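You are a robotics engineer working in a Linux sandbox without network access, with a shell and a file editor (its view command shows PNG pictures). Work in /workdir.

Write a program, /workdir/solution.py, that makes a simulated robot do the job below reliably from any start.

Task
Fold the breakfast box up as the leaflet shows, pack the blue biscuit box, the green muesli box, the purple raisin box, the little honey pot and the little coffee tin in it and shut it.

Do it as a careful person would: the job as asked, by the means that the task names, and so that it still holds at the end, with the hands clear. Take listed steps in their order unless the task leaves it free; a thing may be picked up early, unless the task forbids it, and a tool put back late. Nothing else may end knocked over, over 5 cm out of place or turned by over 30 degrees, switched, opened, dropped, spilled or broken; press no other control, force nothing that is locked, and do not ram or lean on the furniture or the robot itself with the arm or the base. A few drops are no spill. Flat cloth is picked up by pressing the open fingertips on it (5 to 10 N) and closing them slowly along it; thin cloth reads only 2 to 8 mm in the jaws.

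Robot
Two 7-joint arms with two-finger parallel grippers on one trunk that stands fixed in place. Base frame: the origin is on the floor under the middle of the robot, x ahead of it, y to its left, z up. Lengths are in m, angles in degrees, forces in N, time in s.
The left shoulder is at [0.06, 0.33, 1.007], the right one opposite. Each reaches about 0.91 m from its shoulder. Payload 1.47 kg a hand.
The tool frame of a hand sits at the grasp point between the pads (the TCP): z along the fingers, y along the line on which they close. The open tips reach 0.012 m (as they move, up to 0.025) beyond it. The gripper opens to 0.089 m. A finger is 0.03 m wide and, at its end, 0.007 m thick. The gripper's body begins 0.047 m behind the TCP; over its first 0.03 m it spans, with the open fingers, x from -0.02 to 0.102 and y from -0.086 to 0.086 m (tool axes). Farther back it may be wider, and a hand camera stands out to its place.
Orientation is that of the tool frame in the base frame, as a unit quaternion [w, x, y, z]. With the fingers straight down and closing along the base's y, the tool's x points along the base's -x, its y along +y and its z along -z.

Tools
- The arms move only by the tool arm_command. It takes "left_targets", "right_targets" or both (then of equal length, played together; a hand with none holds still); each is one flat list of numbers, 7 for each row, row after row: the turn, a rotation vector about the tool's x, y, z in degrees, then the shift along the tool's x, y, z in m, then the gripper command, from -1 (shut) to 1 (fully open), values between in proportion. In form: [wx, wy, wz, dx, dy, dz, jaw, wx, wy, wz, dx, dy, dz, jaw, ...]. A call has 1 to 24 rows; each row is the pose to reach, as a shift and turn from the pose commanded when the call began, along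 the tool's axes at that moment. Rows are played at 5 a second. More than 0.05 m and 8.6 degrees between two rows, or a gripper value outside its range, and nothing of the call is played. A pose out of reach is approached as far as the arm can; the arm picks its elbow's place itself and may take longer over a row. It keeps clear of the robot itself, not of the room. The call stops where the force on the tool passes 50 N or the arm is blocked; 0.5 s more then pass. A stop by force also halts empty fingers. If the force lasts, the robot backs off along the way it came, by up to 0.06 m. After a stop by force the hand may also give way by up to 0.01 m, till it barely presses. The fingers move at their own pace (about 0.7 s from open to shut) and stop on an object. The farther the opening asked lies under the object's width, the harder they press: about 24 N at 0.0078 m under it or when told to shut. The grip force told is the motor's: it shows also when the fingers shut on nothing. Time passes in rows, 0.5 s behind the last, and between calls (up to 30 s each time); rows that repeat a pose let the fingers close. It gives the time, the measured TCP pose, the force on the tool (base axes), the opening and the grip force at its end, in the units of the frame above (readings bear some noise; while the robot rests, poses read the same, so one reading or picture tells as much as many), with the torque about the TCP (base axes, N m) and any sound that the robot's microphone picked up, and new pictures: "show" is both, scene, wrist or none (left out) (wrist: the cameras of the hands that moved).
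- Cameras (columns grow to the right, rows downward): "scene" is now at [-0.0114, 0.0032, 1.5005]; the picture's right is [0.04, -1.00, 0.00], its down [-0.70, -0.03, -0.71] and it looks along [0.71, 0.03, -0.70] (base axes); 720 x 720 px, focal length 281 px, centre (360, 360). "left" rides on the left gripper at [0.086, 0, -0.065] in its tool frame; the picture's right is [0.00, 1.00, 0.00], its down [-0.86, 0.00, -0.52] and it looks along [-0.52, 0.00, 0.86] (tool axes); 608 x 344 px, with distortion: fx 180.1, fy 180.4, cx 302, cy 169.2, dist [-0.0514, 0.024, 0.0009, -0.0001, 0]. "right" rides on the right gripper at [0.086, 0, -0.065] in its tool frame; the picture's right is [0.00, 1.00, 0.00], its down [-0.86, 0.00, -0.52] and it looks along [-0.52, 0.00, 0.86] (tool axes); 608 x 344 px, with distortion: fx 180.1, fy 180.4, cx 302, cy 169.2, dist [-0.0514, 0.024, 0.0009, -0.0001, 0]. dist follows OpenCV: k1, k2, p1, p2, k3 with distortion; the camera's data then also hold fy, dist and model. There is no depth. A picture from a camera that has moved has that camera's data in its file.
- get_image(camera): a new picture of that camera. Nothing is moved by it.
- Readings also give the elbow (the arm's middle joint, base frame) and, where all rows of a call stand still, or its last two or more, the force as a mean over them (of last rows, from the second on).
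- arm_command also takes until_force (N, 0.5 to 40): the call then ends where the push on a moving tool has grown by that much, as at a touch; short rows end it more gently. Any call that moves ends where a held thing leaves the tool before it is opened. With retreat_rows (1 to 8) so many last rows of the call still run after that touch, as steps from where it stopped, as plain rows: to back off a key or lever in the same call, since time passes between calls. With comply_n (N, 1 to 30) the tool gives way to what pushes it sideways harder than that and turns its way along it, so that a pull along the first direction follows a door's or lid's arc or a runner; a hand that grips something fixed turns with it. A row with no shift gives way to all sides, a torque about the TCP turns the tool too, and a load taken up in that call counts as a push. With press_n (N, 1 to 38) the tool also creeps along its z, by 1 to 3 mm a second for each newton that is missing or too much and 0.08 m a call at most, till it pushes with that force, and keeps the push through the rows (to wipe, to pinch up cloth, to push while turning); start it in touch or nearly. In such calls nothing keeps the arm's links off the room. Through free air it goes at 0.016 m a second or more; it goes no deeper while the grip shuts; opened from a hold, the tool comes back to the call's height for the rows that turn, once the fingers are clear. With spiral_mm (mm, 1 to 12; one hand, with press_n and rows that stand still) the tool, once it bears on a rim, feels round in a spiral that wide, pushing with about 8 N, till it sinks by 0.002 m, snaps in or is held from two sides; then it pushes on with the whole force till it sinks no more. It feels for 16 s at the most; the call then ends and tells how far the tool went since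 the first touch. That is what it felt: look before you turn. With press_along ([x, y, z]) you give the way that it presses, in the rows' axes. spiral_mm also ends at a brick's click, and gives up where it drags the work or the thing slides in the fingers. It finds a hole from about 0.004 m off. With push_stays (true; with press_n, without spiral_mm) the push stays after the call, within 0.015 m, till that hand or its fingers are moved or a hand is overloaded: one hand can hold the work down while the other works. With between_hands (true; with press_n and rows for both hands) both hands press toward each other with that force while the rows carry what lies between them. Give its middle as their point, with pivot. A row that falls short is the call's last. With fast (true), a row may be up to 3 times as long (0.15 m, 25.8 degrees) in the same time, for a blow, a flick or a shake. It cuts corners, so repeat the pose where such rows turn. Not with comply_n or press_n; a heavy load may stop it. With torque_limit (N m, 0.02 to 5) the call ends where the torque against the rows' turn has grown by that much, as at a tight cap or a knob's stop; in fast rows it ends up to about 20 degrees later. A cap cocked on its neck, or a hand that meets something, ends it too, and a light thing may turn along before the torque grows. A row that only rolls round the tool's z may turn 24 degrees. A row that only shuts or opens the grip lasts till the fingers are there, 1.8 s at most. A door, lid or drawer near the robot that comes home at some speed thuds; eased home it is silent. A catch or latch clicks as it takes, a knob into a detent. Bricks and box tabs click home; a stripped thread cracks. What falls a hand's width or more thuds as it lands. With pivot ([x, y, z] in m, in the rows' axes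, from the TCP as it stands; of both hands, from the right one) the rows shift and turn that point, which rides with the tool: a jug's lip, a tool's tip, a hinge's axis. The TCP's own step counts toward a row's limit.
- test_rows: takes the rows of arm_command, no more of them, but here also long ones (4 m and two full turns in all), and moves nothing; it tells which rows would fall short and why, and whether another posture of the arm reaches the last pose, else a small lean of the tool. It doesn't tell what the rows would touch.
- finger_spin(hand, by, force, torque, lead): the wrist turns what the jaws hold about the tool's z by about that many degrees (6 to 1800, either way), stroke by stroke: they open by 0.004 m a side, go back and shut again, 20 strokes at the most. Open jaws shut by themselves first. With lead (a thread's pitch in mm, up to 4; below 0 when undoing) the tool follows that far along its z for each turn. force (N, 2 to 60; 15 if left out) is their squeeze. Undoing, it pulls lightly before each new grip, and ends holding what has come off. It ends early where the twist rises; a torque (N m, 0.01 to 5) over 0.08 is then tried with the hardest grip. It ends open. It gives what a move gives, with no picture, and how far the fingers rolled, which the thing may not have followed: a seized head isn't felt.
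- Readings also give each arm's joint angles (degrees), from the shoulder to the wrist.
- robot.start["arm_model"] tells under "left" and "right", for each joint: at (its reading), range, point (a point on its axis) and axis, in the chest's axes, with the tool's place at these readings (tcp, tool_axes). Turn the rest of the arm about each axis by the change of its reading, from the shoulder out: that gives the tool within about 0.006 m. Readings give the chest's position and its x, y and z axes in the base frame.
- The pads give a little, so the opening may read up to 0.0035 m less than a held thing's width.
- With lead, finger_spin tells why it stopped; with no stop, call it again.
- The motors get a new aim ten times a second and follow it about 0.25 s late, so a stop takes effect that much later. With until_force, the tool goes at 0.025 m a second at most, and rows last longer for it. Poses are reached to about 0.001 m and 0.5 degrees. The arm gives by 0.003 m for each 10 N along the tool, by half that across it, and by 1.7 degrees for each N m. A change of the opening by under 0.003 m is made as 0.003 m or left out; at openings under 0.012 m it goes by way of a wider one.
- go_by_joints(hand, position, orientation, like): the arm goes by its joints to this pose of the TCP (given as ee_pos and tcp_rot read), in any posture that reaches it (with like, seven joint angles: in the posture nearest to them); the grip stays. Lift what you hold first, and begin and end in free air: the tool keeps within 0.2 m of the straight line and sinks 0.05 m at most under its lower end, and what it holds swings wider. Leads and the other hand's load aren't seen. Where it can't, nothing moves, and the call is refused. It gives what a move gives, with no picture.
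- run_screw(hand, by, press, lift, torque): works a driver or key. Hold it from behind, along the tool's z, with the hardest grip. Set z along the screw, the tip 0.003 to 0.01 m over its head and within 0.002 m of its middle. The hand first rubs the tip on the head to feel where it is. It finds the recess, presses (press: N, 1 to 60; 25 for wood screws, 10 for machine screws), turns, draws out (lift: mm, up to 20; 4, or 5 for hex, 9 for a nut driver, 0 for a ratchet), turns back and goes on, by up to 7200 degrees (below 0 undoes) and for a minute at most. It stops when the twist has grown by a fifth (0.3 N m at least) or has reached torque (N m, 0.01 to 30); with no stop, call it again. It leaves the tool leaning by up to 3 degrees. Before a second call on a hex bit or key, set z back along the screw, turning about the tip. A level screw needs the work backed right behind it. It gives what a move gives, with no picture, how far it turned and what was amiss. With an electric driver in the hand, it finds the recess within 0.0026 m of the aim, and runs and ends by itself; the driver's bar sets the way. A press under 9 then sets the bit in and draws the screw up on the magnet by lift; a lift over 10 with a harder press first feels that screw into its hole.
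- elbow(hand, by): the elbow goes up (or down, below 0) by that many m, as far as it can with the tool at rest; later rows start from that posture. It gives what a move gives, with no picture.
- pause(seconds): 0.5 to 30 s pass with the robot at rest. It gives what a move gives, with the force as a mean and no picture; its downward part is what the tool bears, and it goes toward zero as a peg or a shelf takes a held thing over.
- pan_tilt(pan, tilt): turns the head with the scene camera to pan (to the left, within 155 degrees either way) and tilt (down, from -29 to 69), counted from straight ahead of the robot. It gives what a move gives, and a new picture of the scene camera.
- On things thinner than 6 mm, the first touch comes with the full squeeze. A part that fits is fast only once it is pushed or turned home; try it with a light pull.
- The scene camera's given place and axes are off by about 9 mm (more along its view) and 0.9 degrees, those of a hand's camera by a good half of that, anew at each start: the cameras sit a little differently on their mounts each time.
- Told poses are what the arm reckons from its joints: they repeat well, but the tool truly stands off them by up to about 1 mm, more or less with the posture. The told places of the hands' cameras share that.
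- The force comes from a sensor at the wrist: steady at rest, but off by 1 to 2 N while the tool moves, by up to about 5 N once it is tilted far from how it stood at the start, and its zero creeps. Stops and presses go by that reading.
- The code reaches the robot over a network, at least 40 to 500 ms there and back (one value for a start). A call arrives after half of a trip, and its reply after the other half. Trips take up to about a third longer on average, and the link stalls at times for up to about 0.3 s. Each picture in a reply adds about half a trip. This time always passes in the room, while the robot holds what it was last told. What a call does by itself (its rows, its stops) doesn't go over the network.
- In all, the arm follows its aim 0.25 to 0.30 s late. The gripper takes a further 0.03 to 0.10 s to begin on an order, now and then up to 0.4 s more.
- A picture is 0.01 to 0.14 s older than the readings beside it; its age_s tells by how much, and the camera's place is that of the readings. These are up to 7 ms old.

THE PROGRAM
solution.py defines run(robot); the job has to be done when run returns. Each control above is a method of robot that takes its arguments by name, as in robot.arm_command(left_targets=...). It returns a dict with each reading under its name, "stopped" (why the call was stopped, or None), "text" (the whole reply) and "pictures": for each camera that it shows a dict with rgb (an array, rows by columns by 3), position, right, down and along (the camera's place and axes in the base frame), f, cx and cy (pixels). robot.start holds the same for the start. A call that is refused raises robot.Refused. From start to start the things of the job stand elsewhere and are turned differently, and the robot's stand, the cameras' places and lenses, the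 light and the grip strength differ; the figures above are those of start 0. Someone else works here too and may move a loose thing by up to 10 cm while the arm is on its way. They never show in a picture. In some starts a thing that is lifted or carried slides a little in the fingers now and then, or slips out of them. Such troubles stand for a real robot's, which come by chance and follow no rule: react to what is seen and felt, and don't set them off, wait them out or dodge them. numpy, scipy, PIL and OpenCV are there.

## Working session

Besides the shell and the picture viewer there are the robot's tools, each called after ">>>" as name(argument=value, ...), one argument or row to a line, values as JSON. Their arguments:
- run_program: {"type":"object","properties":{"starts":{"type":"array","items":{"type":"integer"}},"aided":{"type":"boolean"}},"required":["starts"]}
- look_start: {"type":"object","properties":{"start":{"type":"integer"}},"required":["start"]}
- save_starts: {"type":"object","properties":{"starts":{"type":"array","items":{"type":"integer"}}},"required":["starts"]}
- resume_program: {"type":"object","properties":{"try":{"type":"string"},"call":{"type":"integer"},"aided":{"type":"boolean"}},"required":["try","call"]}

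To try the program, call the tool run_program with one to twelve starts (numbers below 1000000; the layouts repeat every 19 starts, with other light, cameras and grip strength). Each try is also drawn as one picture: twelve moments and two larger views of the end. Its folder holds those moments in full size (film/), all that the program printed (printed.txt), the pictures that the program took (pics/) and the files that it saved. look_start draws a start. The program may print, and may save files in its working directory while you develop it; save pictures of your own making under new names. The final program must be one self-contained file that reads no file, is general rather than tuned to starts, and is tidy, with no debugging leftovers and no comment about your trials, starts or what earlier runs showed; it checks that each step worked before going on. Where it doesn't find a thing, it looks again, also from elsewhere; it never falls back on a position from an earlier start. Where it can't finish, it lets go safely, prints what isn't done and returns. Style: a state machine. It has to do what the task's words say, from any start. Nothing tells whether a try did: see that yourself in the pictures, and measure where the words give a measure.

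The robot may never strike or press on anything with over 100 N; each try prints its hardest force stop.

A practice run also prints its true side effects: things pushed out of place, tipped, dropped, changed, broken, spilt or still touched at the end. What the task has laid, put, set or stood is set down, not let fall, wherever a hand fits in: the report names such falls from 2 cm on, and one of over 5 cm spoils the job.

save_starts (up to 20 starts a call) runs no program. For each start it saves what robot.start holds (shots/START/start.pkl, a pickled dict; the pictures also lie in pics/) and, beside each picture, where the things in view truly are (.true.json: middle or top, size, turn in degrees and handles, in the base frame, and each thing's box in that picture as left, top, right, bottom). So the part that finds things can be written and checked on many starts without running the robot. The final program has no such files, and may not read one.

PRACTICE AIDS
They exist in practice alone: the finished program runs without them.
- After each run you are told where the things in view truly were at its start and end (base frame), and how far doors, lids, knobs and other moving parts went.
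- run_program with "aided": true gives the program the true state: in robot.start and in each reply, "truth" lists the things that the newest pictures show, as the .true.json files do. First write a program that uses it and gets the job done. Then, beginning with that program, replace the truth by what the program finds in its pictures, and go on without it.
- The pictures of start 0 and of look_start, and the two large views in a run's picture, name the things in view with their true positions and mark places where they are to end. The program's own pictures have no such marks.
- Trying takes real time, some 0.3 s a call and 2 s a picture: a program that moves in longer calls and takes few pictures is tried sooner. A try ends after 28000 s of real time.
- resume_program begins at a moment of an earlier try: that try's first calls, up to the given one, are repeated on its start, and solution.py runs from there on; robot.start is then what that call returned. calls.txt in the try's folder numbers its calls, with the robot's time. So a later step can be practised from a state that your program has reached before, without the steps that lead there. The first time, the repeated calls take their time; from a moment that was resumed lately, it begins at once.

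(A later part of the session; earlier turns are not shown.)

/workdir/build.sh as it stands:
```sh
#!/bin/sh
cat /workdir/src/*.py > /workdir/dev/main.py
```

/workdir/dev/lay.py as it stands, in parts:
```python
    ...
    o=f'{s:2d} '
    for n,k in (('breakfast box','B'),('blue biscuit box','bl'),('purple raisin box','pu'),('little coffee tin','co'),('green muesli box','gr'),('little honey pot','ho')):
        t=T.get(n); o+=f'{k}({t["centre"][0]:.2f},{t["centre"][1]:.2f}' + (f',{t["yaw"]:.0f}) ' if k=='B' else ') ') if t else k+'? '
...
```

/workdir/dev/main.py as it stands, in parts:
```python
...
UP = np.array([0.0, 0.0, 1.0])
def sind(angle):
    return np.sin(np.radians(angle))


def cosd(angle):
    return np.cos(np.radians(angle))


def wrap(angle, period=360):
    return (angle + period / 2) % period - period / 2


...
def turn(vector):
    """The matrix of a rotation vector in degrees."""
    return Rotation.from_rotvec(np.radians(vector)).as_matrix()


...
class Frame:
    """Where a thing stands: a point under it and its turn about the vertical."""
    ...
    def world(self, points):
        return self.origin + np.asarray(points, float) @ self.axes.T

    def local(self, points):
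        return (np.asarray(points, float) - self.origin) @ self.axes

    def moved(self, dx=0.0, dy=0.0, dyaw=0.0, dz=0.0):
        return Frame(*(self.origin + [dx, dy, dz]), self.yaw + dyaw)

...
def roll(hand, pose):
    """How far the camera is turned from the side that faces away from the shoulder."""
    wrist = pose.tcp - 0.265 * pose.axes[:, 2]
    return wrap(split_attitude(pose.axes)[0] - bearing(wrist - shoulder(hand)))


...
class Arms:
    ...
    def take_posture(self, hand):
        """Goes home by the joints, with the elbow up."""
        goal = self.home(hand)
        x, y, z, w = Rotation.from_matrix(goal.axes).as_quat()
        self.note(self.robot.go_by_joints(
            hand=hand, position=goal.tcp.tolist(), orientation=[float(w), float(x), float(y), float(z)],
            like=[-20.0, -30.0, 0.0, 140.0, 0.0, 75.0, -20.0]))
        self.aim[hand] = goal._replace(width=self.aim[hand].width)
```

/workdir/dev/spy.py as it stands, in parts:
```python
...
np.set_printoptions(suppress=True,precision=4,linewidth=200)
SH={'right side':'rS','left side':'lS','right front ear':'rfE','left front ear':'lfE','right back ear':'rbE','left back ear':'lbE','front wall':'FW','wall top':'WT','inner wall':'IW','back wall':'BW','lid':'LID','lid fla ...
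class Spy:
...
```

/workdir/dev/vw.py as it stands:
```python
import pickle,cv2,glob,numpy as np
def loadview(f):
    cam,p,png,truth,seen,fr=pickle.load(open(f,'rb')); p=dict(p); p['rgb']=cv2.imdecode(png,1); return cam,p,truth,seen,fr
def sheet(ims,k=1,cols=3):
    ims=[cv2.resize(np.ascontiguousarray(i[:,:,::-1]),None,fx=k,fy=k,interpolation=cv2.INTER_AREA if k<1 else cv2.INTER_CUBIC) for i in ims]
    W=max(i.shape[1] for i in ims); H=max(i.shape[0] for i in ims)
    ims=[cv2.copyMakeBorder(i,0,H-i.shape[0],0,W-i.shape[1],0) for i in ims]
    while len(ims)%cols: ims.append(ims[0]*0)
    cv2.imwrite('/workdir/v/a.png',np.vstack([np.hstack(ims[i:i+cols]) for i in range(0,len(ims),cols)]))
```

View /workdir/v/a.png

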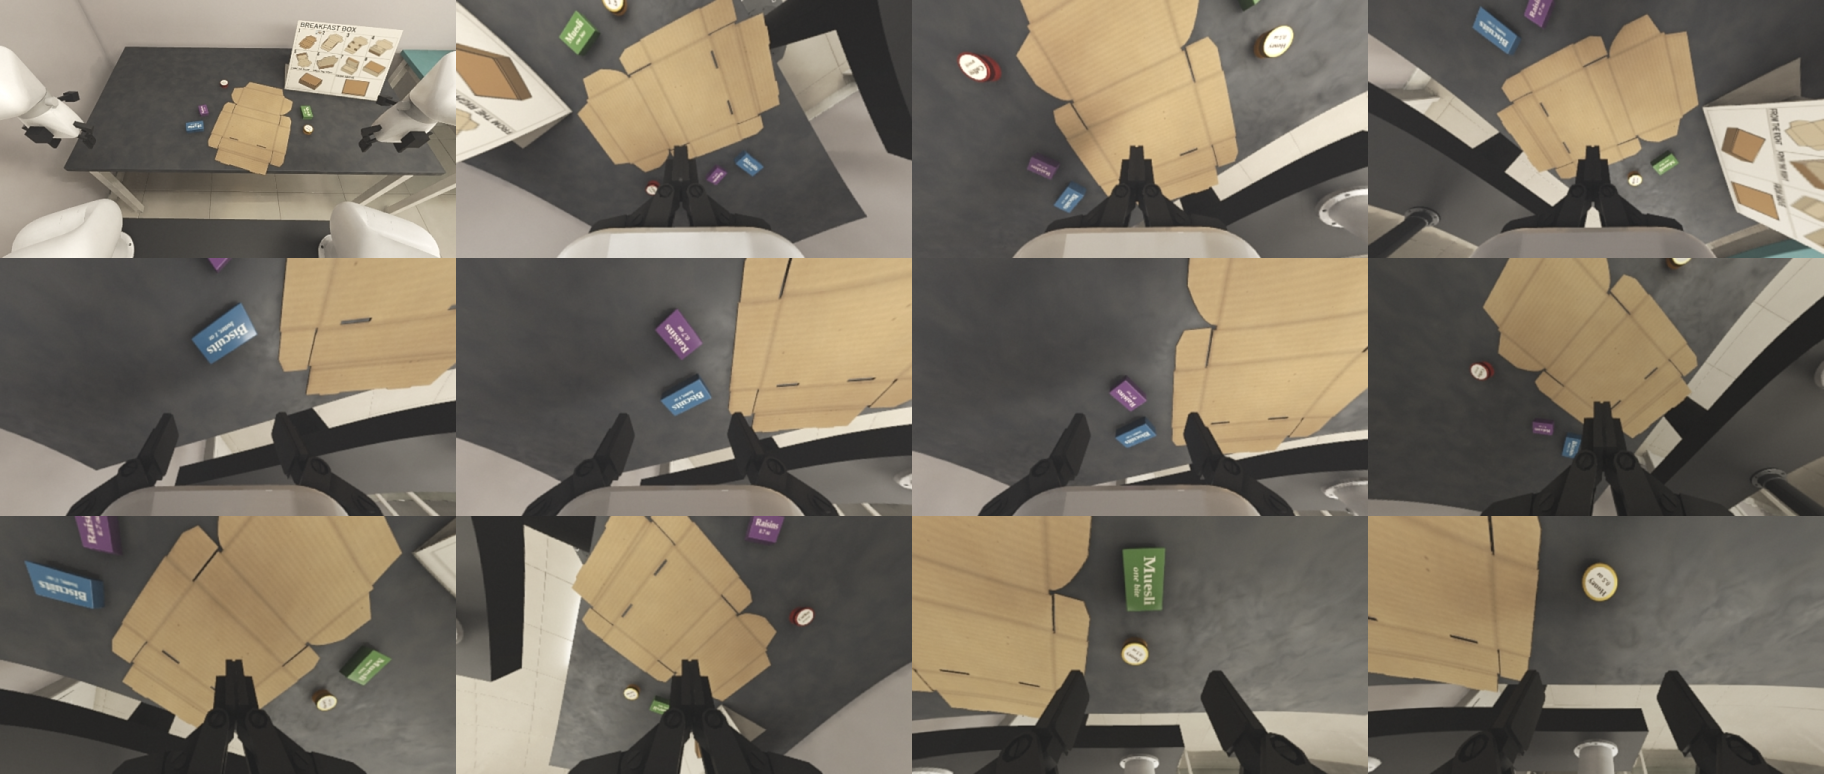

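```bash
cd /workdir/src; cat > b_vision.py <<'EOF'
# ---------------------------------------------------------------- the box and the things

CARD = 0.0026
HALF_LENGTH = 0.1015
HALF_DEPTH = 0.0666
EAR_HINGE = 0.0631
SIDE_NAME = {1: 'right', -1: 'left'}


class Panel:
    """A convex piece of the blank. Its outline (mm, lying flat) begins with its crease."""

    def __init__(self, parent, outline):
        self.parent = parent
        corners = np.column_stack([np.array(outline) / 1000, np.zeros(len(outline))])
        sides = np.roll(corners, -1, axis=0) - corners
        lengths = np.linalg.norm(sides, axis=1)
        self.normals = np.cross(sides / lengths[:, None], UP)
        self.normals *= np.sign(self.normals[0] @ (corners[0] - corners.mean(axis=0)))
        self.offsets = (self.normals * corners).sum(axis=1)
        self.corners = corners
        self.crease_axis = np.cross(UP, self.normals[0])
        counts = np.maximum(1, (lengths / 0.007).astype(int))
        self.side = np.repeat(np.arange(len(corners)), counts)
        shares = np.concatenate([(np.arange(count) + 0.5) / count for count in counts])
        self.rim = corners[self.side] + sides[self.side] * shares[:, None]


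def cut_blank():
    def across(*half):
        return [(-half[0][0], half[0][1]), *half, *[(-x, y) for x, y in half[:0:-1]]]

    panels = {
        'base': Panel(None, across((101.5, -66.6), (101.5, 66.6))),
        'front wall': Panel('base', across((101.5, -66.6), (101.5, -116.7))),
        'wall top': Panel('front wall', across((101.5, -116.7), (101.5, -123.6))),
        'inner wall': Panel('wall top', across((99, -123.6), (95.5, -171))),
        'back wall': Panel('base', across((101.5, 66.6), (101.5, 116.5))),
        'lid': Panel('back wall', across((96.5, 116.5), (96.5, 239.5))),
        'flap': Panel('lid', across((92, 239.5), (81, 281))),
    }
    for sign, side in SIDE_NAME.items():
        for name, parent, outline in (
                ('side', 'base', [(101.5, -63.1), (101.5, 63.1), (152, 63.1), (152, -63.1)]),
                ('front ear', side + ' side', [(104, -63.1), (150, -63.1), (150, -107), (139, -123.5), (104, -123.5)]),
                ('back ear', side + ' side', [(104, 63.1), (150, 63.1), (150, 102), (139, 121), (104, 121)]),
                ('wing', 'lid', [(96.5, 234), (96.5, 122.5), (104, 124), (113, 131), (122, 141),
                                 (130, 153), (139, 169), (139, 218)])):
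            panels[f'{side} {name}'] = Panel(parent, [(sign * x, y) for x, y in outline])
    return panels


PANELS = cut_blank()
FLAT = dict.fromkeys(PANELS, 0.0)


def fold_up(angles):
    """For each panel the turn and shift that take it from the flat blank to the box frame."""
    placed = {None: (np.eye(3), UP * CARD / 2)}
    for name, panel in PANELS.items():
        axes, shift = placed[panel.parent]
        fold = turn(panel.crease_axis * angles[name])
        placed[name] = (axes @ fold, shift + axes @ (panel.corners[0] - fold @ panel.corners[0]))
    del placed[None]
    return placed


def panel_corners(angles):
    return [PANELS[name].corners @ axes.T + shift for name, (axes, shift) in fold_up(angles).items()]


def first_hit(placed, eye, points):
    """The share of the way from the eye to each point at which the first panel is met."""
    first = np.full(len(points), np.inf)
    for name, (axes, shift) in placed.items():
        start, rays = (eye - shift) @ axes, (points - eye) @ axes
        share = -start[2] / np.where(np.abs(rays[:, 2]) < 1e-9, 1e-9, rays[:, 2])
        spots = start + rays * share[:, None]
        inside = (spots @ PANELS[name].normals.T <= PANELS[name].offsets).all(axis=1) & (share > 0)
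        first = np.where(inside, np.minimum(first, share), first)
    return first


Rim = namedtuple('Rim', 'points outward outline')


def visible_rim(placed, eye, names, creases=True):
    """Points on the panels' edges that the eye sees, and which of them lie on the box's outline."""
    points, outward = [], []
    for name in names:
        panel, (axes, shift) = PANELS[name], placed[name]
        chosen = slice(None) if creases else panel.side > 0
        rim, normals = panel.rim[chosen] @ axes.T + shift, panel.normals[panel.side[chosen]] @ axes.T
        across = np.cross(np.cross(axes[:, 2], normals), rim - eye)
        across /= np.linalg.norm(across, axis=1, keepdims=True)
        points.append(rim + axes[:, 2] * CARD / 2 * np.sign((eye - shift) @ axes[:, 2]
                                                             - panel.corners[0][2]))
        outward.append(across * np.sign((across * normals).sum(axis=1, keepdims=True)))
    points, outward = np.vstack(points), np.vstack(outward)
    others = {name: place for name, place in placed.items()}
    seen = first_hit(others, eye, points) > 1 - 0.005 / np.linalg.norm(points - eye, axis=1)
    outline = np.isinf(first_hit(placed, eye, points + 0.004 * outward))
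    return Rim(points[seen], outward[seen], outline[seen])


Thing = namedtuple('Thing', 'name colour length width height round slot')

THINGS = (
    Thing('blue biscuit box', 'blue', 0.070, 0.040, 0.020, False, (-0.043, 0.026)),
    Thing('green muesli box', 'green', 0.060, 0.040, 0.020, False, (0.047, 0.026)),
    Thing('purple raisin box', 'purple', 0.050, 0.035, 0.018, False, (0.0, -0.024)),
    Thing('little honey pot', 'gold', 0.036, 0.036, 0.020, True, (0.062, -0.024)),
    Thing('little coffee tin', 'red', 0.038, 0.038, 0.020, True, (-0.062, -0.024)),
)
LABEL_RADIUS = 0.015


# ---------------------------------------------------------------- seeing

def sample(image, pixels):
    pixels = pixels.astype(np.float32)
    return cv2.remap(image, pixels[..., 0], pixels[..., 1], cv2.INTER_LINEAR)


def disc(radius):
    return cv2.getStructuringElement(cv2.MORPH_ELLIPSE, (2 * int(round(radius)) + 1,) * 2)


class Grid:
    """Square cells on a level plane; rows run along x and columns along y."""

    def __init__(self, low, high, cell):
        self.low, self.cell = np.array(low[:2], float), cell
        self.shape = tuple(np.round((np.array(high[:2]) - self.low) / cell).astype(int) + 1)

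    def points(self, z):
        cells = np.moveaxis(np.indices(self.shape), 0, -1)
        return np.concatenate([self.low + cells * self.cell, np.full((*self.shape, 1), z)], axis=-1)

    def index(self, points):
        return (np.asarray(points)[..., :2] - self.low) / self.cell

    def look_up(self, image, points):
        cells = np.clip(np.round(self.index(points)).astype(int), 0, np.array(self.shape) - 1)
        return image[cells[..., 0], cells[..., 1]]

    def paint(self, polygons):
        image = np.zeros(self.shape, np.uint8)
        for polygon in polygons:
            cv2.fillConvexPoly(image, np.round(self.index(polygon)[:, ::-1] * 16).astype(np.int32), 1, shift=4)
        return image


class View:
    """A picture, balanced so that the table is grey, with the camera that took it.

    `mounts` tells for each camera how it sits off its told place: a turn and a shift in its own axes.
    """

    def __init__(self, camera, picture, mounts):
        self.camera, self.mounts = camera, mounts
        self.position = np.array(picture['position'], float)
        self.axes = np.column_stack([picture[key] for key in ('right', 'down', 'along')])
        self.focal = np.array([picture['f'], picture.get('fy', picture['f'])])
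        self.centre = np.array([picture['cx'], picture['cy']])
        self.distortion = picture.get('dist', (0, 0, 0, 0, 0))
        rgb = picture['rgb'].astype(np.float32)
        self.size = np.array([rgb.shape[1], rgb.shape[0] if camera == 'scene' else 0.59 * rgb.shape[0]])
        coarse = cv2.blur(rgb, (5, 5))[:int(self.size[1]):4, ::4].reshape(-1, 3)
        level = coarse.mean(axis=1)
        grey = np.ptp(coarse, axis=1) < 0.3 * level
        grey &= level <= np.percentile(level[grey] if grey.any() else level, 15 if camera == 'scene' else 50)
        tone = np.median(coarse[grey], axis=0) if grey.any() else np.ones(3, np.float32)
        self.rgb = rgb * (tone.mean() / np.maximum(tone, 1))
        self.warmth = self.rgb[..., 0] - self.rgb[..., 2]

    def eye(self):
        return self.position + self.axes @ self.mounts[self.camera][3:]

    def project(self, points, mount=None):
        mount = self.mounts[self.camera] if mount is None else mount
        seen = (points - self.position - self.axes @ mount[3:]) @ self.axes @ turn(mount[:3])
        depth = np.maximum(seen[..., 2], 0.3 * np.linalg.norm(seen, axis=-1))
        x, y = seen[..., 0] / depth, seen[..., 1] / depth
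        k1, k2, p1, p2, k3 = self.distortion
        r = x * x + y * y
        gain = 1 + r * (k1 + r * (k2 + r * k3))
        bent = np.stack([x * gain + 2 * p1 * x * y + p2 * (r + 2 * x * x),
                         y * gain + p1 * (r + 2 * y * y) + 2 * p2 * x * y], axis=-1)
        return self.centre + self.focal * bent

    def shows(self, pixels, margin=0):
        return ((pixels > margin) & (pixels < self.size - 1 - margin)).all(axis=-1)

    def from_above(self, grid, z):
        """The picture as a map of the plane at height z, black where it shows nothing."""
        pixels = self.project(grid.points(z))
        return sample(self.rgb, pixels) * self.shows(pixels)[..., None]

    def cross_sections(self, box, rim, image, offsets):
        """The image along lines across the edge at each rim point, with these lines."""
        pixels = self.project(box.world(rim.points))
        normals = self.project(box.world(rim.points + 0.001 * rim.outward)) - pixels
        scale = np.linalg.norm(normals, axis=1)
        normals /= scale[:, None]
        lines = pixels[:, None] + offsets[None, :, None] * normals[:, None]
        along = normals[:, None, ::-1] * [1, -1]
        profiles = np.mean([sample(image, lines + step * along) for step in (-1.5, 0, 1.5)], axis=0)
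        return profiles, pixels, normals, scale


def is_card(rgb):
    red, green, blue = np.moveaxis(cv2.blur(rgb, (3, 3)), -1, 0)
    return (red - blue > 0.13 * (red + blue) + 2) & (green > 0.55 * red) & (green > blue) & (green < red)


def search_box(view, grid, table, angles, guess=None):
    """The box's frame, to about a cell and two degrees, from anywhere in the view."""
    card = is_card(view.from_above(grid, table)).astype(np.float32)
    window = Grid((-0.35, -0.35), (0.35, 0.35), grid.cell)
    eye = view.eye() - (guess.origin if guess else [0.55, 0, table])
    corners = panel_corners(angles)
    best = (-np.inf, None)
    for yaw in np.arange(-180, 180, 3):
        turned = [points @ turn(yaw * UP).T for points in corners]
        shape = window.paint([eye + (p - eye) * eye[2] / (eye[2] - p[:, 2:]) for p in turned])
        pattern = 2 * shape.astype(np.float32) - cv2.dilate(shape, disc(0.025 / grid.cell))
        match = cv2.filter2D(card, -1, pattern, borderType=cv2.BORDER_CONSTANT) / shape.sum()
        cell = np.unravel_index(match.argmax(), match.shape)
        if match[cell] > best[0]:
            best = (match[cell], Frame(*(grid.low + np.array(cell) * grid.cell), table, yaw))
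    return best[1] if best[0] > 0.5 else None


def find_outline(view, box, angles, span):
    """Where the picture shows the box's outline, within `span` of where it is expected."""
    placed = fold_up(angles)
    rim = visible_rim(placed, box.local(view.eye()), placed)
    keep = rim.outline & view.shows(view.project(box.world(rim.points)), 5)
    rim = Rim(*(part[keep] for part in rim))
    if len(rim.points) < 10:
        return None
    offsets = np.arange(-24, 24.1, 0.5)
    profiles, pixels, normals, scale = view.cross_sections(box, rim, view.warmth, offsets)
    smooth = cv2.GaussianBlur(profiles, (0, 0), sigmaX=1.6, sigmaY=0.01)
    drop = -np.gradient(smooth, axis=1)
    near = np.abs(offsets) <= np.clip(span * 1000 * scale, 2, 22)[:, None]
    peak = np.where(near, drop, -np.inf).argmax(axis=1)
    before, top, after = (drop[np.arange(len(peak)), peak + k] for k in (-1, 0, 1))
    found = (top > 0.25 * np.percentile(top, 80)) & (top > 1.2) & (top >= np.maximum(before, after))
    fraction = (before - after) / np.minimum(2 * (before - 2 * top + after), -1e-6)
    pixels = pixels + normals * (offsets[peak] + 0.5 * fraction)[:, None]
    weight = np.where(rim.points[:, 2] < 1.1 * CARD, 1.0, 0.5)
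    return rim.points[found], pixels[found], normals[found] * weight[found, None], len(found)


MOUNT_DOUBT = {'scene': (0.9, 0.009), 'left': (0.5, 0.005), 'right': (0.5, 0.005)}


def fit_box(views, box, angles, cameras=(), spans=(0.012, 0.005, 0.003)):
    """Lays the model's outline on the pictures; also corrects the mounts of `cameras`.

    Gives the box's frame and the share of the outline that is borne out.
    """
    mounts = views[0].mounts
    doubt = np.concatenate([[0.03, 0.03, 10]] + [np.repeat(MOUNT_DOUBT[camera], 3) for camera in cameras])
    share = 0.0
    for span in spans:
        edges = [(view, *found) for view in views if (found := find_outline(view, box, angles, span))]
        if not edges:
            return box, 0.0

        def unpack(values):
            values = values * doubt
            return box.moved(*values[:3]), {**mounts, **dict(zip(cameras, values[3:].reshape(-1, 6)))}

        def misses(values):
            frame, trial = unpack(values)
            return np.concatenate([((view.project(frame.world(points), trial[view.camera]) - pixels) * normals).sum(1)
                                   for view, points, pixels, normals, _ in edges])

        start = np.concatenate([np.zeros(3)] + [mounts[camera] for camera in cameras]) / doubt
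        values = least_squares(lambda v: np.concatenate([misses(v), 0.7 * v]), start,
                               loss='cauchy', f_scale=150 * span).x
        share = (np.abs(misses(values)) < 1.2).sum() / sum(edge[-1] for edge in edges)
        box, corrected = unpack(values)
        mounts.update(corrected)
    return box, share


def colour_signal(rgb, thing, cell):
    """An image in which the thing's top stands out."""
    red, green, blue = np.moveaxis(rgb, -1, 0)
    if thing.round:
        label = cv2.morphologyEx(blue, cv2.MORPH_CLOSE, disc(0.003 / cell))
        return cv2.morphologyEx(label, cv2.MORPH_TOPHAT, disc(0.022 / cell))
    signal = {'blue': blue - np.maximum(red, green), 'green': green - np.maximum(red, blue),
              'purple': np.minimum(red, blue) - green}[thing.colour]
    return cv2.morphologyEx(cv2.blur(np.maximum(signal, 0), (3, 3)), cv2.MORPH_CLOSE, disc(0.004 / cell))


def top_pattern(thing, yaw, cell):
    """Weights that take the mean over the thing's top less the mean around it."""
    half = int((np.hypot(thing.length, thing.width) / 2 + 0.006) / cell)
    x, y = (np.indices((2 * half + 1,) * 2) - half) * cell
    if thing.round:
        beyond = np.hypot(x, y) - LABEL_RADIUS
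    else:
        beyond = np.maximum(np.abs(x * cosd(yaw) + y * sind(yaw)) - thing.length / 2,
                            np.abs(y * cosd(yaw) - x * sind(yaw)) - thing.width / 2)
    top = np.clip(0.5 - beyond / cell, 0, 1)
    around = np.clip(0.5 - (beyond - 0.005) / cell, 0, 1) - top
    return (top / top.sum() - around / around.sum()).astype(np.float32)


def find_thing(view, thing, grid, floor, allowed=True):
    """The frame of a thing that lies on the level `floor`, or None."""
    rgb = view.from_above(grid, floor + thing.height)
    signal = colour_signal(rgb, thing, grid.cell)
    if thing.round:
        red, green, _ = np.moveaxis(rgb, -1, 0)
        redness = cv2.blur((red > 1.7 * green + 4).astype(np.float32), (int(0.05 / grid.cell),) * 2)
        allowed = allowed & ((redness > 0.03) == (thing.colour == 'red'))
    whole = cv2.erode(rgb.any(axis=-1).astype(np.uint8), disc((thing.length / 2 + 0.002) / grid.cell),
                      borderValue=0).astype(bool)

    def best_of(yaws):
        matches = [cv2.filter2D(signal, -1, top_pattern(thing, yaw, grid.cell)) * (allowed & whole) for yaw in yaws]
        which, *cell = np.unravel_index(np.argmax(matches), (len(yaws), *grid.shape))
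        return yaws[which], tuple(cell), matches[which][tuple(cell)]

    yaw, cell, contrast = best_of([0] if thing.round else np.arange(0, 180, 12))
    if not thing.round:
        yaw, cell, contrast = best_of(yaw + np.arange(-8, 8.1, 1))
    size = int(thing.width / 2 / grid.cell)
    level = cv2.blur(rgb.max(axis=-1), (size, size))[cell]
    if DEBUG: DEBUG.append(contrast / (level + 1))
    if contrast < (0.18 if thing.round else 0.08) * (level + 1):
        return None
    return Frame(*(grid.low + np.array(cell) * grid.cell), floor, yaw)
DEBUG=[]


EOF
cd ..; ./build.sh; cat > dev/t_cal.py <<'EOF'
import sys,time; sys.path.insert(0,'/workdir/dev'); sys.dont_write_bytecode=True
from vw import *; from main import *; import main
np.set_printoptions(suppress=True,precision=1,linewidth=200)
main.DEBUG.append(0)
for d in sorted(glob.glob('/workdir/runs/033_*')):
    t0=time.time()
    mounts={c:np.zeros(6) for c in MOUNT_DOUBT}
    L=[loadview(f) for f in sorted(glob.glob(d+'/view_*'))]; T=L[-1][2]
    V=[View(l[0],l[1],mounts) for l in L]
    t=T['breakfast box']; tb=Frame(*t['centre'][:2],0.74,t['yaw'])
    err=lambda b:np.r_[(b.origin-tb.origin)[:2]*1000,wrap(b.yaw-tb.yaw)]
    g=Grid((0.2,-0.75),(1.1,0.75),0.005)
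    b0=search_box(V[1],g,0.74,FLAT); b1,s1=fit_box([V[1]],b0,FLAT)
    hv=V[2:5]+V[8:11]
    b2,s2=fit_box(hv+[V[1]],b1,FLAT,('left','right','scene'),(0.02,0.012,0.005,0.003))
    print(d[-7:],err(b0),err(b1),round(s1,2),'cal',err(b2),round(s2,2),{c:mounts[c]*[1,1,1,1e3,1e3,1e3] for c in mounts},round(time.time()-t0,1))
    print('   single',*[(err(r[0]),round(r[1],2)) for v in hv+[V[1]] for r in [fit_box([v],b2.moved(0.005,-0.004,1),FLAT)]])
    out='   scene'
    G=Grid((0.33,-0.58),(0.92,0.58),0.002)
    for th in THINGS:
        f=find_thing(V[1],th,G,0.74); tt=T[th.name]
        out+=f' {th.colour}'+(str(np.r_[(f.origin[:2]-tt['centre'][:2])*1000,0 if th.round else wrap(f.yaw-tt['yaw'],180)]) if f else 'None')+f'{main.DEBUG[-1]:.2f}'
    print(out); out='   hand '
    for th,v in zip([THINGS[i] for i in (0,2,4,1,3)],V[5:8]+V[11:13]):
        tt=T[th.name]; c=np.array(tt['centre'])
        f=find_thing(v,th,Grid(c-0.08,c+0.08,0.0007),0.74)
        out+=f' {th.colour}'+(str(np.r_[(f.origin[:2]-c[:2])*1000,0 if th.round else wrap(f.yaw-tt['yaw'],180)]) if f else 'None')+f'{main.DEBUG[-1]:.2f}'
    print(out,round(time.time()-t0,1))
EOF
python3 dev/t_cal.py 2>&1 | sed 's/array//g; s/np.float64//g; s/  */ /g'
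```

```text
_start0 [27. 4. 0.] [17.2 1.8 -0.1] 0.45 cal [0.2 1. 0.2] 0.91 {'scene': ([-1.2, -0.2, -0. , 8.3, -1.1, 10.3]), 'left': ([-0.1, -0.2, -0. , 1.3, 1.5, -2.4]), 'right': ([ 0.1, 0.3, 0.2, 5.7, -2.6, 7.5])} 1.8
 single (([0.6, 0.7, 0.3]), (0.97)) (([0.6, 0.9, 0.2]), (0.99)) (([0.4, 0.3, 0.2]), (0.9)) (([-1.4, 2.2, 0.1]), (0.98)) (([-0.5, 1. , 0.1]), (0.95)) (([-0.1, 1.6, -0.1]), (0.97)) (([0.2, 1. , 0.2]), (0.97))
 scene blueNone0.07 greenNone0.06 purple[0. 0. 1.]0.09 gold[1. 2. 0.]0.48 redNone-0.00
 hand blue[-0.2 0.5 0. ]0.14 purple[-0.9 0.5 1. ]0.16 red[-0.2 0.5 0. ]0.53 green[-1.6 0.5 0. ]0.14 gold[-0.9 1.2 0. ]0.52 3.5
start10 [ 9. -3. -2.] [ 5.3 -3.5 -0.4] 0.84 cal [-0.5 0. -0.3] 0.92 {'scene': ([-0.6, -0.5, 0.2, 5.1, -4.6, 4.3]), 'left': ([ 0. , -0.7, -0.6, 2.8, 3.3, 5.6]), 'right': ([ 0.1, -0. , 0.2, 0.5, 1.7, 5.7])} 1.4
 single (([-0.3, -0.4, -0.3]), (0.9)) (([-0.6, 0. , -0.1]), (0.92)) (([-0.5, -0.9, -0.3]), (0.94)) (([-0.7, 1. , -0.5]), (0.93)) (([-0.7, 0.1, -0.5]), (0.97)) (([-0.5, 0.4, -0.3]), (0.92)) (([-0.6, 0. , -0.3]), (0.98))
 scene blueNone0.06 greenNone0.07 purple[-3. -1. 3.]0.08 gold[2. 0. 0.]0.46 red[ 1. -1. 0.]0.50
 hand blue[-0.2 -1.6 1. ]0.14 purpleNone0.00 red[ 0.5 -1.6 0. ]0.54 green[-0.9 1.2 0. ]0.15 gold[-0.9 0.5 0. ]0.56 3.0
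start13 [ -8. -18. -2.] [-11.6 -17.4 -1. ] 0.79 cal [-0.2 -1.2 -0.6] 0.95 {'scene': ([ 0.5, -0.9, -0.2, -0.2, -0.2, 19.2]), 'left': ([-0. , 0.1, -0.1, 3.3, -2.5, 3.1]), 'right': ([-0.2, -0.8, -0. , -0.1, 3.4, 20.9])} 1.2
 single (([-0.2, -0.8, -0.5]), (0.92)) (([-0.3, -1.3, -0.6]), (0.98)) (([-0.3, -0.4, -0.7]), (0.98)) (([-0.1, -1.4, -0.7]), (0.97)) (([-0.3, -2.4, -0.5]), (0.59)) (([-0.5, -1.2, -0.6]), (0.98)) (([-0.2, -1.2, -0.6]), (0.98))
 scene blue[-16. -6. 1.]0.10 greenNone0.07 purple[ 0. -2. 0.]0.10 gold[0. 1. 0.]0.50 red[ 1. -4. 0.]0.50
 hand blue[-0.2 -0.9 0. ]0.13 purple[-0.9 -0.9 0. ]0.17 red[-0.2 -1.6 0. ]0.53 greenNone0.06 gold[-2.3 -3. 0. ]0.51 2.9
start18 [25. -6. 0.] [ 15.8 -11.3 0. ] 0.44 cal [0.9 0.5 0.2] 0.92 {'scene': ([-0.7, -0.3, 0.2, 5.3, 5.2, 15. ]), 'left': ([-0.9, 0.3, -0.5, -2.7, 1.8, 4. ]), 'right': ([0. , 0.8, 0.2, 1.7, 3.3, 5.7])} 1.1
 single (([0.6, 0. , 0.4]), (0.95)) (([0.7, 0.3, 0.3]), (0.89)) (([0.6, 0.7, 0.4]), (0.9)) (([1.4, 0.6, 0.1]), (0.9)) (([0.9, 0.4, 0.2]), (0.92)) (([1.3, 0.7, 0.2]), (0.88)) (([0.9, 0.5, 0.2]), (0.97))
 scene blueNone0.06 greenNone0.06 purple[-2. -1. 0.]0.09 gold[3. 1. 0.]0.50 red[-1. -2. 0.]0.52
 hand blue[-0.2 -0.2 1. ]0.14 purple[-12.1 0.5 -84. ]0.10 red[0.5 0.5 0. ]0.50 green[ 0.5 -0.2 1. ]0.14 gold[-0.2 -0.2 0. ]0.53 2.7
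_start5 [6. 2. 0.] [ 1.7 0.6 -0.3] 0.49 cal [-0.5 0.8 0.2] 0.94 {'scene': ([-0.7, -0.1, -0.6, 3.3, -5.3, 13.6]), 'left': ([ -0.4, -0. , 0.6, 4. , -1.5, -12.7]), 'right': ([-0.6, 0.2, -0.1, -6.4, 1.4, 10.6])} 1.2
 single (([-0.3, 1.4, 0.1]), (0.91)) (([-0.4, 1. , 0.2]), (0.95)) (([-0.1, 0.8, 0.3]), (0.97)) (([-0.7, 0.7, 0.2]), (0.94)) (([-0.5, 0.7, 0.2]), (0.95)) (([-1.4, 0.5, 0.3]), (0.94)) (([-0.5, 0.8, 0.2]), (0.96))
 scene blueNone0.06 greenNone0.07 purple[-1. -1. 0.]0.09 gold[0. 3. 0.]0.43 red[-5. 0. 0.]0.35
 hand blue[-0.2 -0.2 0. ]0.12 purple[-0.2 -0.2 0. ]0.18 redNone0.00 green[-0.2 0.5 0. ]0.16 gold[-0.9 1.2 0. ]0.55 2.9
_start7 [ 0. 10. 2.] [-4.1 11.2 0.7] 0.73 cal [ 0. -0.4 0.5] 0.82 {'scene': ([ -0.6, 0.6, -0.1, -0.2, -12.2, 13.9]), 'left': ([-0. , 0.1, -0.6, -1.8, 0.7, -7.1]), 'right': ([ 0.7, 0. , 0.5, -1.6, 2.6, 8.8])} 1.6
 single (([ 0.3, -0.7, 0.4]), (0.89)) (([-0.3, -0.7, 0.5]), (0.96)) (([-0. , -1.3, 0.6]), (0.96)) (([-0.6, 0.9, 0.2]), (0.95)) (([-0.2, -0.2, 0.4]), (0.72)) (([-0.1, 3.5, 0.2]), (0.9)) (([-0. , -0.4, 0.5]), (0.97))
 scene blueNone0.06 greenNone0.08 purpleNone0.08 gold[5. 0. 0.]0.49 redNone-0.00
 hand blue[-0.2 -2.3 0. ]0.14 purple[ 0.5 -2.3 1. ]0.16 red[ 0.5 -1.6 0. ]0.52 green[-0.2 -0.9 0. ]0.15 gold[-0.2 -0.2 0. ]0.55 3.3
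```

```bash
cd /workdir && ls && cat build.sh && cat src/a_base.py
```

```text
build.sh
dev
log.txt
pics
runs
shots
solution.py
src
start0
v
#!/bin/sh
cat /workdir/src/*.py > /workdir/dev/main.py
"""Folds the breakfast box, packs the five things into it and shuts it.

Lengths are in m and angles in degrees. The box frame lies on the table under
the middle of the box's base: x runs along the front wall, y toward the lid.
"""
import re
from collections import namedtuple

import cv2
import numpy as np
from scipy.optimize import least_squares
from scipy.spatial.transform import Rotation


class Trouble(Exception):
    """A step did not come out as it should."""


# ---------------------------------------------------------------- geometry

UP = np.array([0.0, 0.0, 1.0])


def sind(angle):
    return np.sin(np.radians(angle))


def cosd(angle):
    return np.cos(np.radians(angle))


def wrap(angle, period=360):
    return (angle + period / 2) % period - period / 2


def unit(vector):
    return np.asarray(vector, float) / np.linalg.norm(vector)


def heading(azimuth):
    return np.array([cosd(azimuth), sind(azimuth), 0.0])


def bearing(vector):
    return np.degrees(np.arctan2(vector[1], vector[0]))


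def turn(vector):
    """The matrix of a rotation vector in degrees."""
    return Rotation.from_rotvec(np.radians(vector)).as_matrix()


def turn_vector(matrix):
    return np.degrees(Rotation.from_matrix(matrix).as_rotvec())


def attitude(camera, lean=0.0, toward=0.0):
    """Fingers down, the camera on the side `camera`, the hand leaning `toward`."""
    upright = np.column_stack([heading(camera), heading(camera - 90), -UP])
    return turn(lean * heading(toward + 90)) @ upright


def split_attitude(axes):
    """The camera's side and the rotation vector of the lean."""
    axis = np.cross(UP, -axes[:, 2])
    size = np.linalg.norm(axis)
    lean = axis / max(size, 1e-9) * np.degrees(np.arctan2(size, -axes[2, 2]))
    return bearing(turn(-lean) @ axes[:, 0]), lean


class Frame:
    """Where a thing stands: a point under it and its turn about the vertical."""

    def __init__(self, x, y, z, yaw):
        self.origin = np.array([x, y, z], float)
        self.yaw = float(yaw)
        self.axes = turn(yaw * UP)

    def world(self, points):
        return self.origin + np.asarray(points, float) @ self.axes.T

    def local(self, points):
        return (np.asarray(points, float) - self.origin) @ self.axes

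    def moved(self, dx=0.0, dy=0.0, dyaw=0.0, dz=0.0):
        return Frame(*(self.origin + [dx, dy, dz]), self.yaw + dyaw)

    def toward(self, other, share):
        dx, dy, _ = (other.origin - self.origin) * share
        return self.moved(dx, dy, wrap(other.yaw - self.yaw) * share)

    def pose(self, tip, axes, width=0.0):
        """A hand's pose from its fingertips' middle and attitude in this frame."""
        return pose_at(self.world(tip), self.axes @ axes, width)


# ---------------------------------------------------------------- the arms

OPEN = 0.089
FINGER_HALF_WIDTH = 0.015
FINGER_END = 0.0063
REACH = 0.71
ROLL_RANGE = 160
SIDEWAYS = {'left': 1, 'right': -1}
OTHER = {'left': 'right', 'right': 'left'}

Pose = namedtuple('Pose', 'tcp axes width')


def tip_length(width):
    """How far the fingertips reach beyond the TCP at this opening."""
    return np.sqrt(0.055 ** 2 - (width / 2 - 0.009) ** 2) - 0.0299


def pose_at(tip, axes, width):
    return Pose(tip - axes[:, 2] * tip_length(width), axes, width)


def tip_of(pose):
    return pose.tcp + pose.axes[:, 2] * tip_length(pose.width)


def shifted(pose, shift):
    return pose._replace(tcp=pose.tcp + shift)


def shoulder(hand):
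    return np.array([0.06, 0.33 * SIDEWAYS[hand], 1.007])


def stretch(hand, pose):
    """The distance from the shoulder to the wrist."""
    return np.linalg.norm(pose.tcp - 0.265 * pose.axes[:, 2] - shoulder(hand))


def roll(hand, pose):
    """How far the camera is turned from the side that faces away from the shoulder."""
    wrist = pose.tcp - 0.265 * pose.axes[:, 2]
    return wrap(split_attitude(pose.axes)[0] - bearing(wrist - shoulder(hand)))


def comfort(hand, poses):
    """The room, in m, that these poses leave to the arm's limits; below 0 it can't do them."""
    rolls = np.unwrap([roll(hand, pose) for pose in poses], period=360)
    return min(REACH - max(stretch(hand, pose) for pose in poses),
               0.002 * (ROLL_RANGE - np.abs(rolls).max()))


def rows_through(start, poses, step, step_turn=8.0):
    """Straight pieces from `start` through the poses, cut into rows."""
    rows = []
    for goal in poses:
        shift, swing = goal.tcp - start.tcp, turn_vector(start.axes.T @ goal.axes)
        count = int(np.ceil(max(1, np.linalg.norm(shift) / step, np.linalg.norm(swing) / step_turn)))
        rows += [Pose(start.tcp + shift * share, start.axes @ turn(swing * share), goal.width)
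                 for share in np.linspace(0, 1, count + 1)[1:]]
        start = goal
    return rows


def swing_through(hand, start, goal):
    """Poses from `start` to `goal` that roll the wrist the way its range allows."""
    (side, lean), (goal_side, goal_lean) = split_attitude(start.axes), split_attitude(goal.axes)
    swing = wrap(goal_side - side)
    swing += 360 * np.round((roll(hand, goal) - roll(hand, start) - swing) / 360)
    tip = tip_of(start._replace(width=goal.width))
    shift = tip_of(goal) - tip
    count = int(1 + max((abs(swing) + np.linalg.norm(goal_lean - lean)) / 7.9, np.linalg.norm(shift) / 0.1))
    return [pose_at(tip + shift * share,
                    turn(lean + (goal_lean - lean) * share) @ attitude(side + swing * share), goal.width)
            for share in np.linspace(0, 1, count + 1)[1:]]


class Lost(Trouble):
    """The thing in the hand has left the fingers."""


class Arms:
    """Moves the hands through absolute poses and keeps the newest readings."""

    def __init__(self, robot):
        self.robot = robot
        self.readings = dict(robot.start)
        self.aim = {hand: self.measured(hand) for hand in SIDEWAYS}
        self.carrying = None
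        self.clicks = 0

    def measured(self, hand):
        w, x, y, z = self.readings[hand + '_tcp_rot']
        return Pose(np.array(self.readings[hand + '_ee_pos']),
                    Rotation.from_quat([x, y, z, w]).as_matrix(), self.width(hand))

    def width(self, hand):
        return min(self.readings[hand + '_grip_width'], OPEN)

    def force(self, hand):
        return np.array(self.readings[hand + '_contact_force'])

    def note(self, reply):
        self.readings.update(reply)
        self.clicks += sum(line.count('click') for line in reply['text'].splitlines() if line.startswith('heard'))
        return reply

    def pause(self, seconds):
        self.note(self.robot.pause(seconds=seconds))

    def aim_at_measured(self, hand):
        self.aim[hand] = self.measured(hand)._replace(width=self.aim[hand].width)

    def command(self, rows, **options):
        """One call with a list of poses for each hand; gives the reason of a stop."""
        targets = {}
        for hand, poses in rows.items():
            tcp, axes, _ = self.aim[hand]
            targets[hand + '_targets'] = [
                float(value) for pose in poses
                for value in (*turn_vector(axes.T @ pose.axes), *(axes.T @ (pose.tcp - tcp)),
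                              np.clip(2 * pose.width / OPEN - 1, -1, 1))]
        reply = self.note(self.robot.arm_command(**targets, show='none', **options))
        for hand, poses in rows.items():
            self.aim[hand] = poses[-1]
        if 'is now the measured' in reply['text']:
            for hand in SIDEWAYS:
                self.aim_at_measured(hand)
        elif reply['stopped']:
            for hand in rows:
                self.aim_at_measured(hand)
        return reply['stopped']

    def play(self, rows):
        """Plays rows to their end. A card that springs out of the fingers only interrupts them."""
        interruptions = 0
        while any(rows.values()):
            before = dict(self.aim)
            count = min(24, max(map(len, rows.values())))
            part = {hand: (poses + [poses[-1] if poses else before[hand]] * count)[:count]
                    for hand, poses in rows.items()}
            stop = self.command(part)
            if not stop:
                rows = {hand: poses[count:] for hand, poses in rows.items()}
                continue
            if 'left the' in stop and self.carrying:
                raise Lost(f'the {self.carrying} slipped out of the fingers')
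            interruptions += 1
            if 'left the' not in stop or interruptions > 8:
                raise Trouble(stop)
            row = re.search(r'row (\d+)', stop)
            done = min(int(row.group(1)), count) - 1 if row else count - 1
            rest = {hand: rows.get(hand, [])[done:] or [part.get(hand, [before[hand]])[-1]] for hand in SIDEWAYS}
            rows = {hand: rows_through(self.aim[hand], poses[:1], 0.04) + poses[1:] for hand, poses in rest.items()}

    def move(self, hand, poses, step=0.04, step_turn=8.0):
        self.play({hand: rows_through(self.aim[hand], poses, step, step_turn)})

    def move_both(self, left, right, step=0.01):
        """Both hands in step, through pairs of poses."""
        rows = {'left': [], 'right': []}
        last = dict(self.aim)
        for pair in zip(left, right):
            pieces = {hand: rows_through(last[hand], [goal], step) for hand, goal in zip(rows, pair)}
            count = max(map(len, pieces.values()))
            for hand, piece in pieces.items():
                rows[hand] += piece + piece[-1:] * (count - len(piece))
                last[hand] = piece[-1]
        self.play(rows)

    def route(self, hand, goal, level):
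        """Up to fingertip height `level`, across, and down to the goal, with a rest at each corner."""
        start = self.aim[hand]
        above_start, above_goal = (shifted(pose, UP * max(0.0, level - tip_of(pose)[2])) for pose in (start, goal))
        poses = [above_start] * 2 if above_start.tcp[2] > start.tcp[2] + 0.002 else []
        poses += swing_through(hand, above_start, above_goal) + [above_goal]
        return poses + [goal] * 2 if above_goal.tcp[2] > goal.tcp[2] + 0.002 else poses

    def travel(self, hand, goal, level):
        """Goes through free air and makes sure that the hand has arrived."""
        self.move(hand, self.route(hand, goal, level), 0.045)
        for _ in range(2):
            now = self.measured(hand)
            if (np.linalg.norm(now.tcp - goal.tcp) < 0.0018
                    and np.linalg.norm(turn_vector(now.axes.T @ goal.axes)) < 1.2):
                return
            self.aim_at_measured(hand)
            self.move(hand, [goal] * 2)
        if np.linalg.norm(self.measured(hand).tcp - goal.tcp) > 0.003:
            self.aim_at_measured(hand)
            raise Trouble(f'the {hand} hand does not get to its place')

    def touch_down(self, hand, depth, force=2.5):
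        """Lowers the hand by `depth` at the most; tells whether it met something."""
        rows = rows_through(self.aim[hand], [shifted(self.aim[hand], -depth * UP)], max(0.002, depth / 23))
        stop = self.command({hand: rows}, until_force=force)
        if stop and 'left the' in stop:
            raise Lost(f'the {self.carrying} slipped out of the fingers')
        return bool(stop)

    @staticmethod
    def home(hand):
        """A pose beside the robot, out of the head camera's sight of the table."""
        return pose_at(np.array([0.3, 0.42 * SIDEWAYS[hand], 0.96]), attitude(0), OPEN)

    def take_posture(self, hand):
        """Goes home by the joints, with the elbow up."""
        goal = self.home(hand)
        x, y, z, w = Rotation.from_matrix(goal.axes).as_quat()
        self.note(self.robot.go_by_joints(
            hand=hand, position=goal.tcp.tolist(), orientation=[float(w), float(x), float(y), float(z)],
            like=[-20.0, -30.0, 0.0, 140.0, 0.0, 75.0, -20.0]))
        self.aim[hand] = goal._replace(width=self.aim[hand].width)
```

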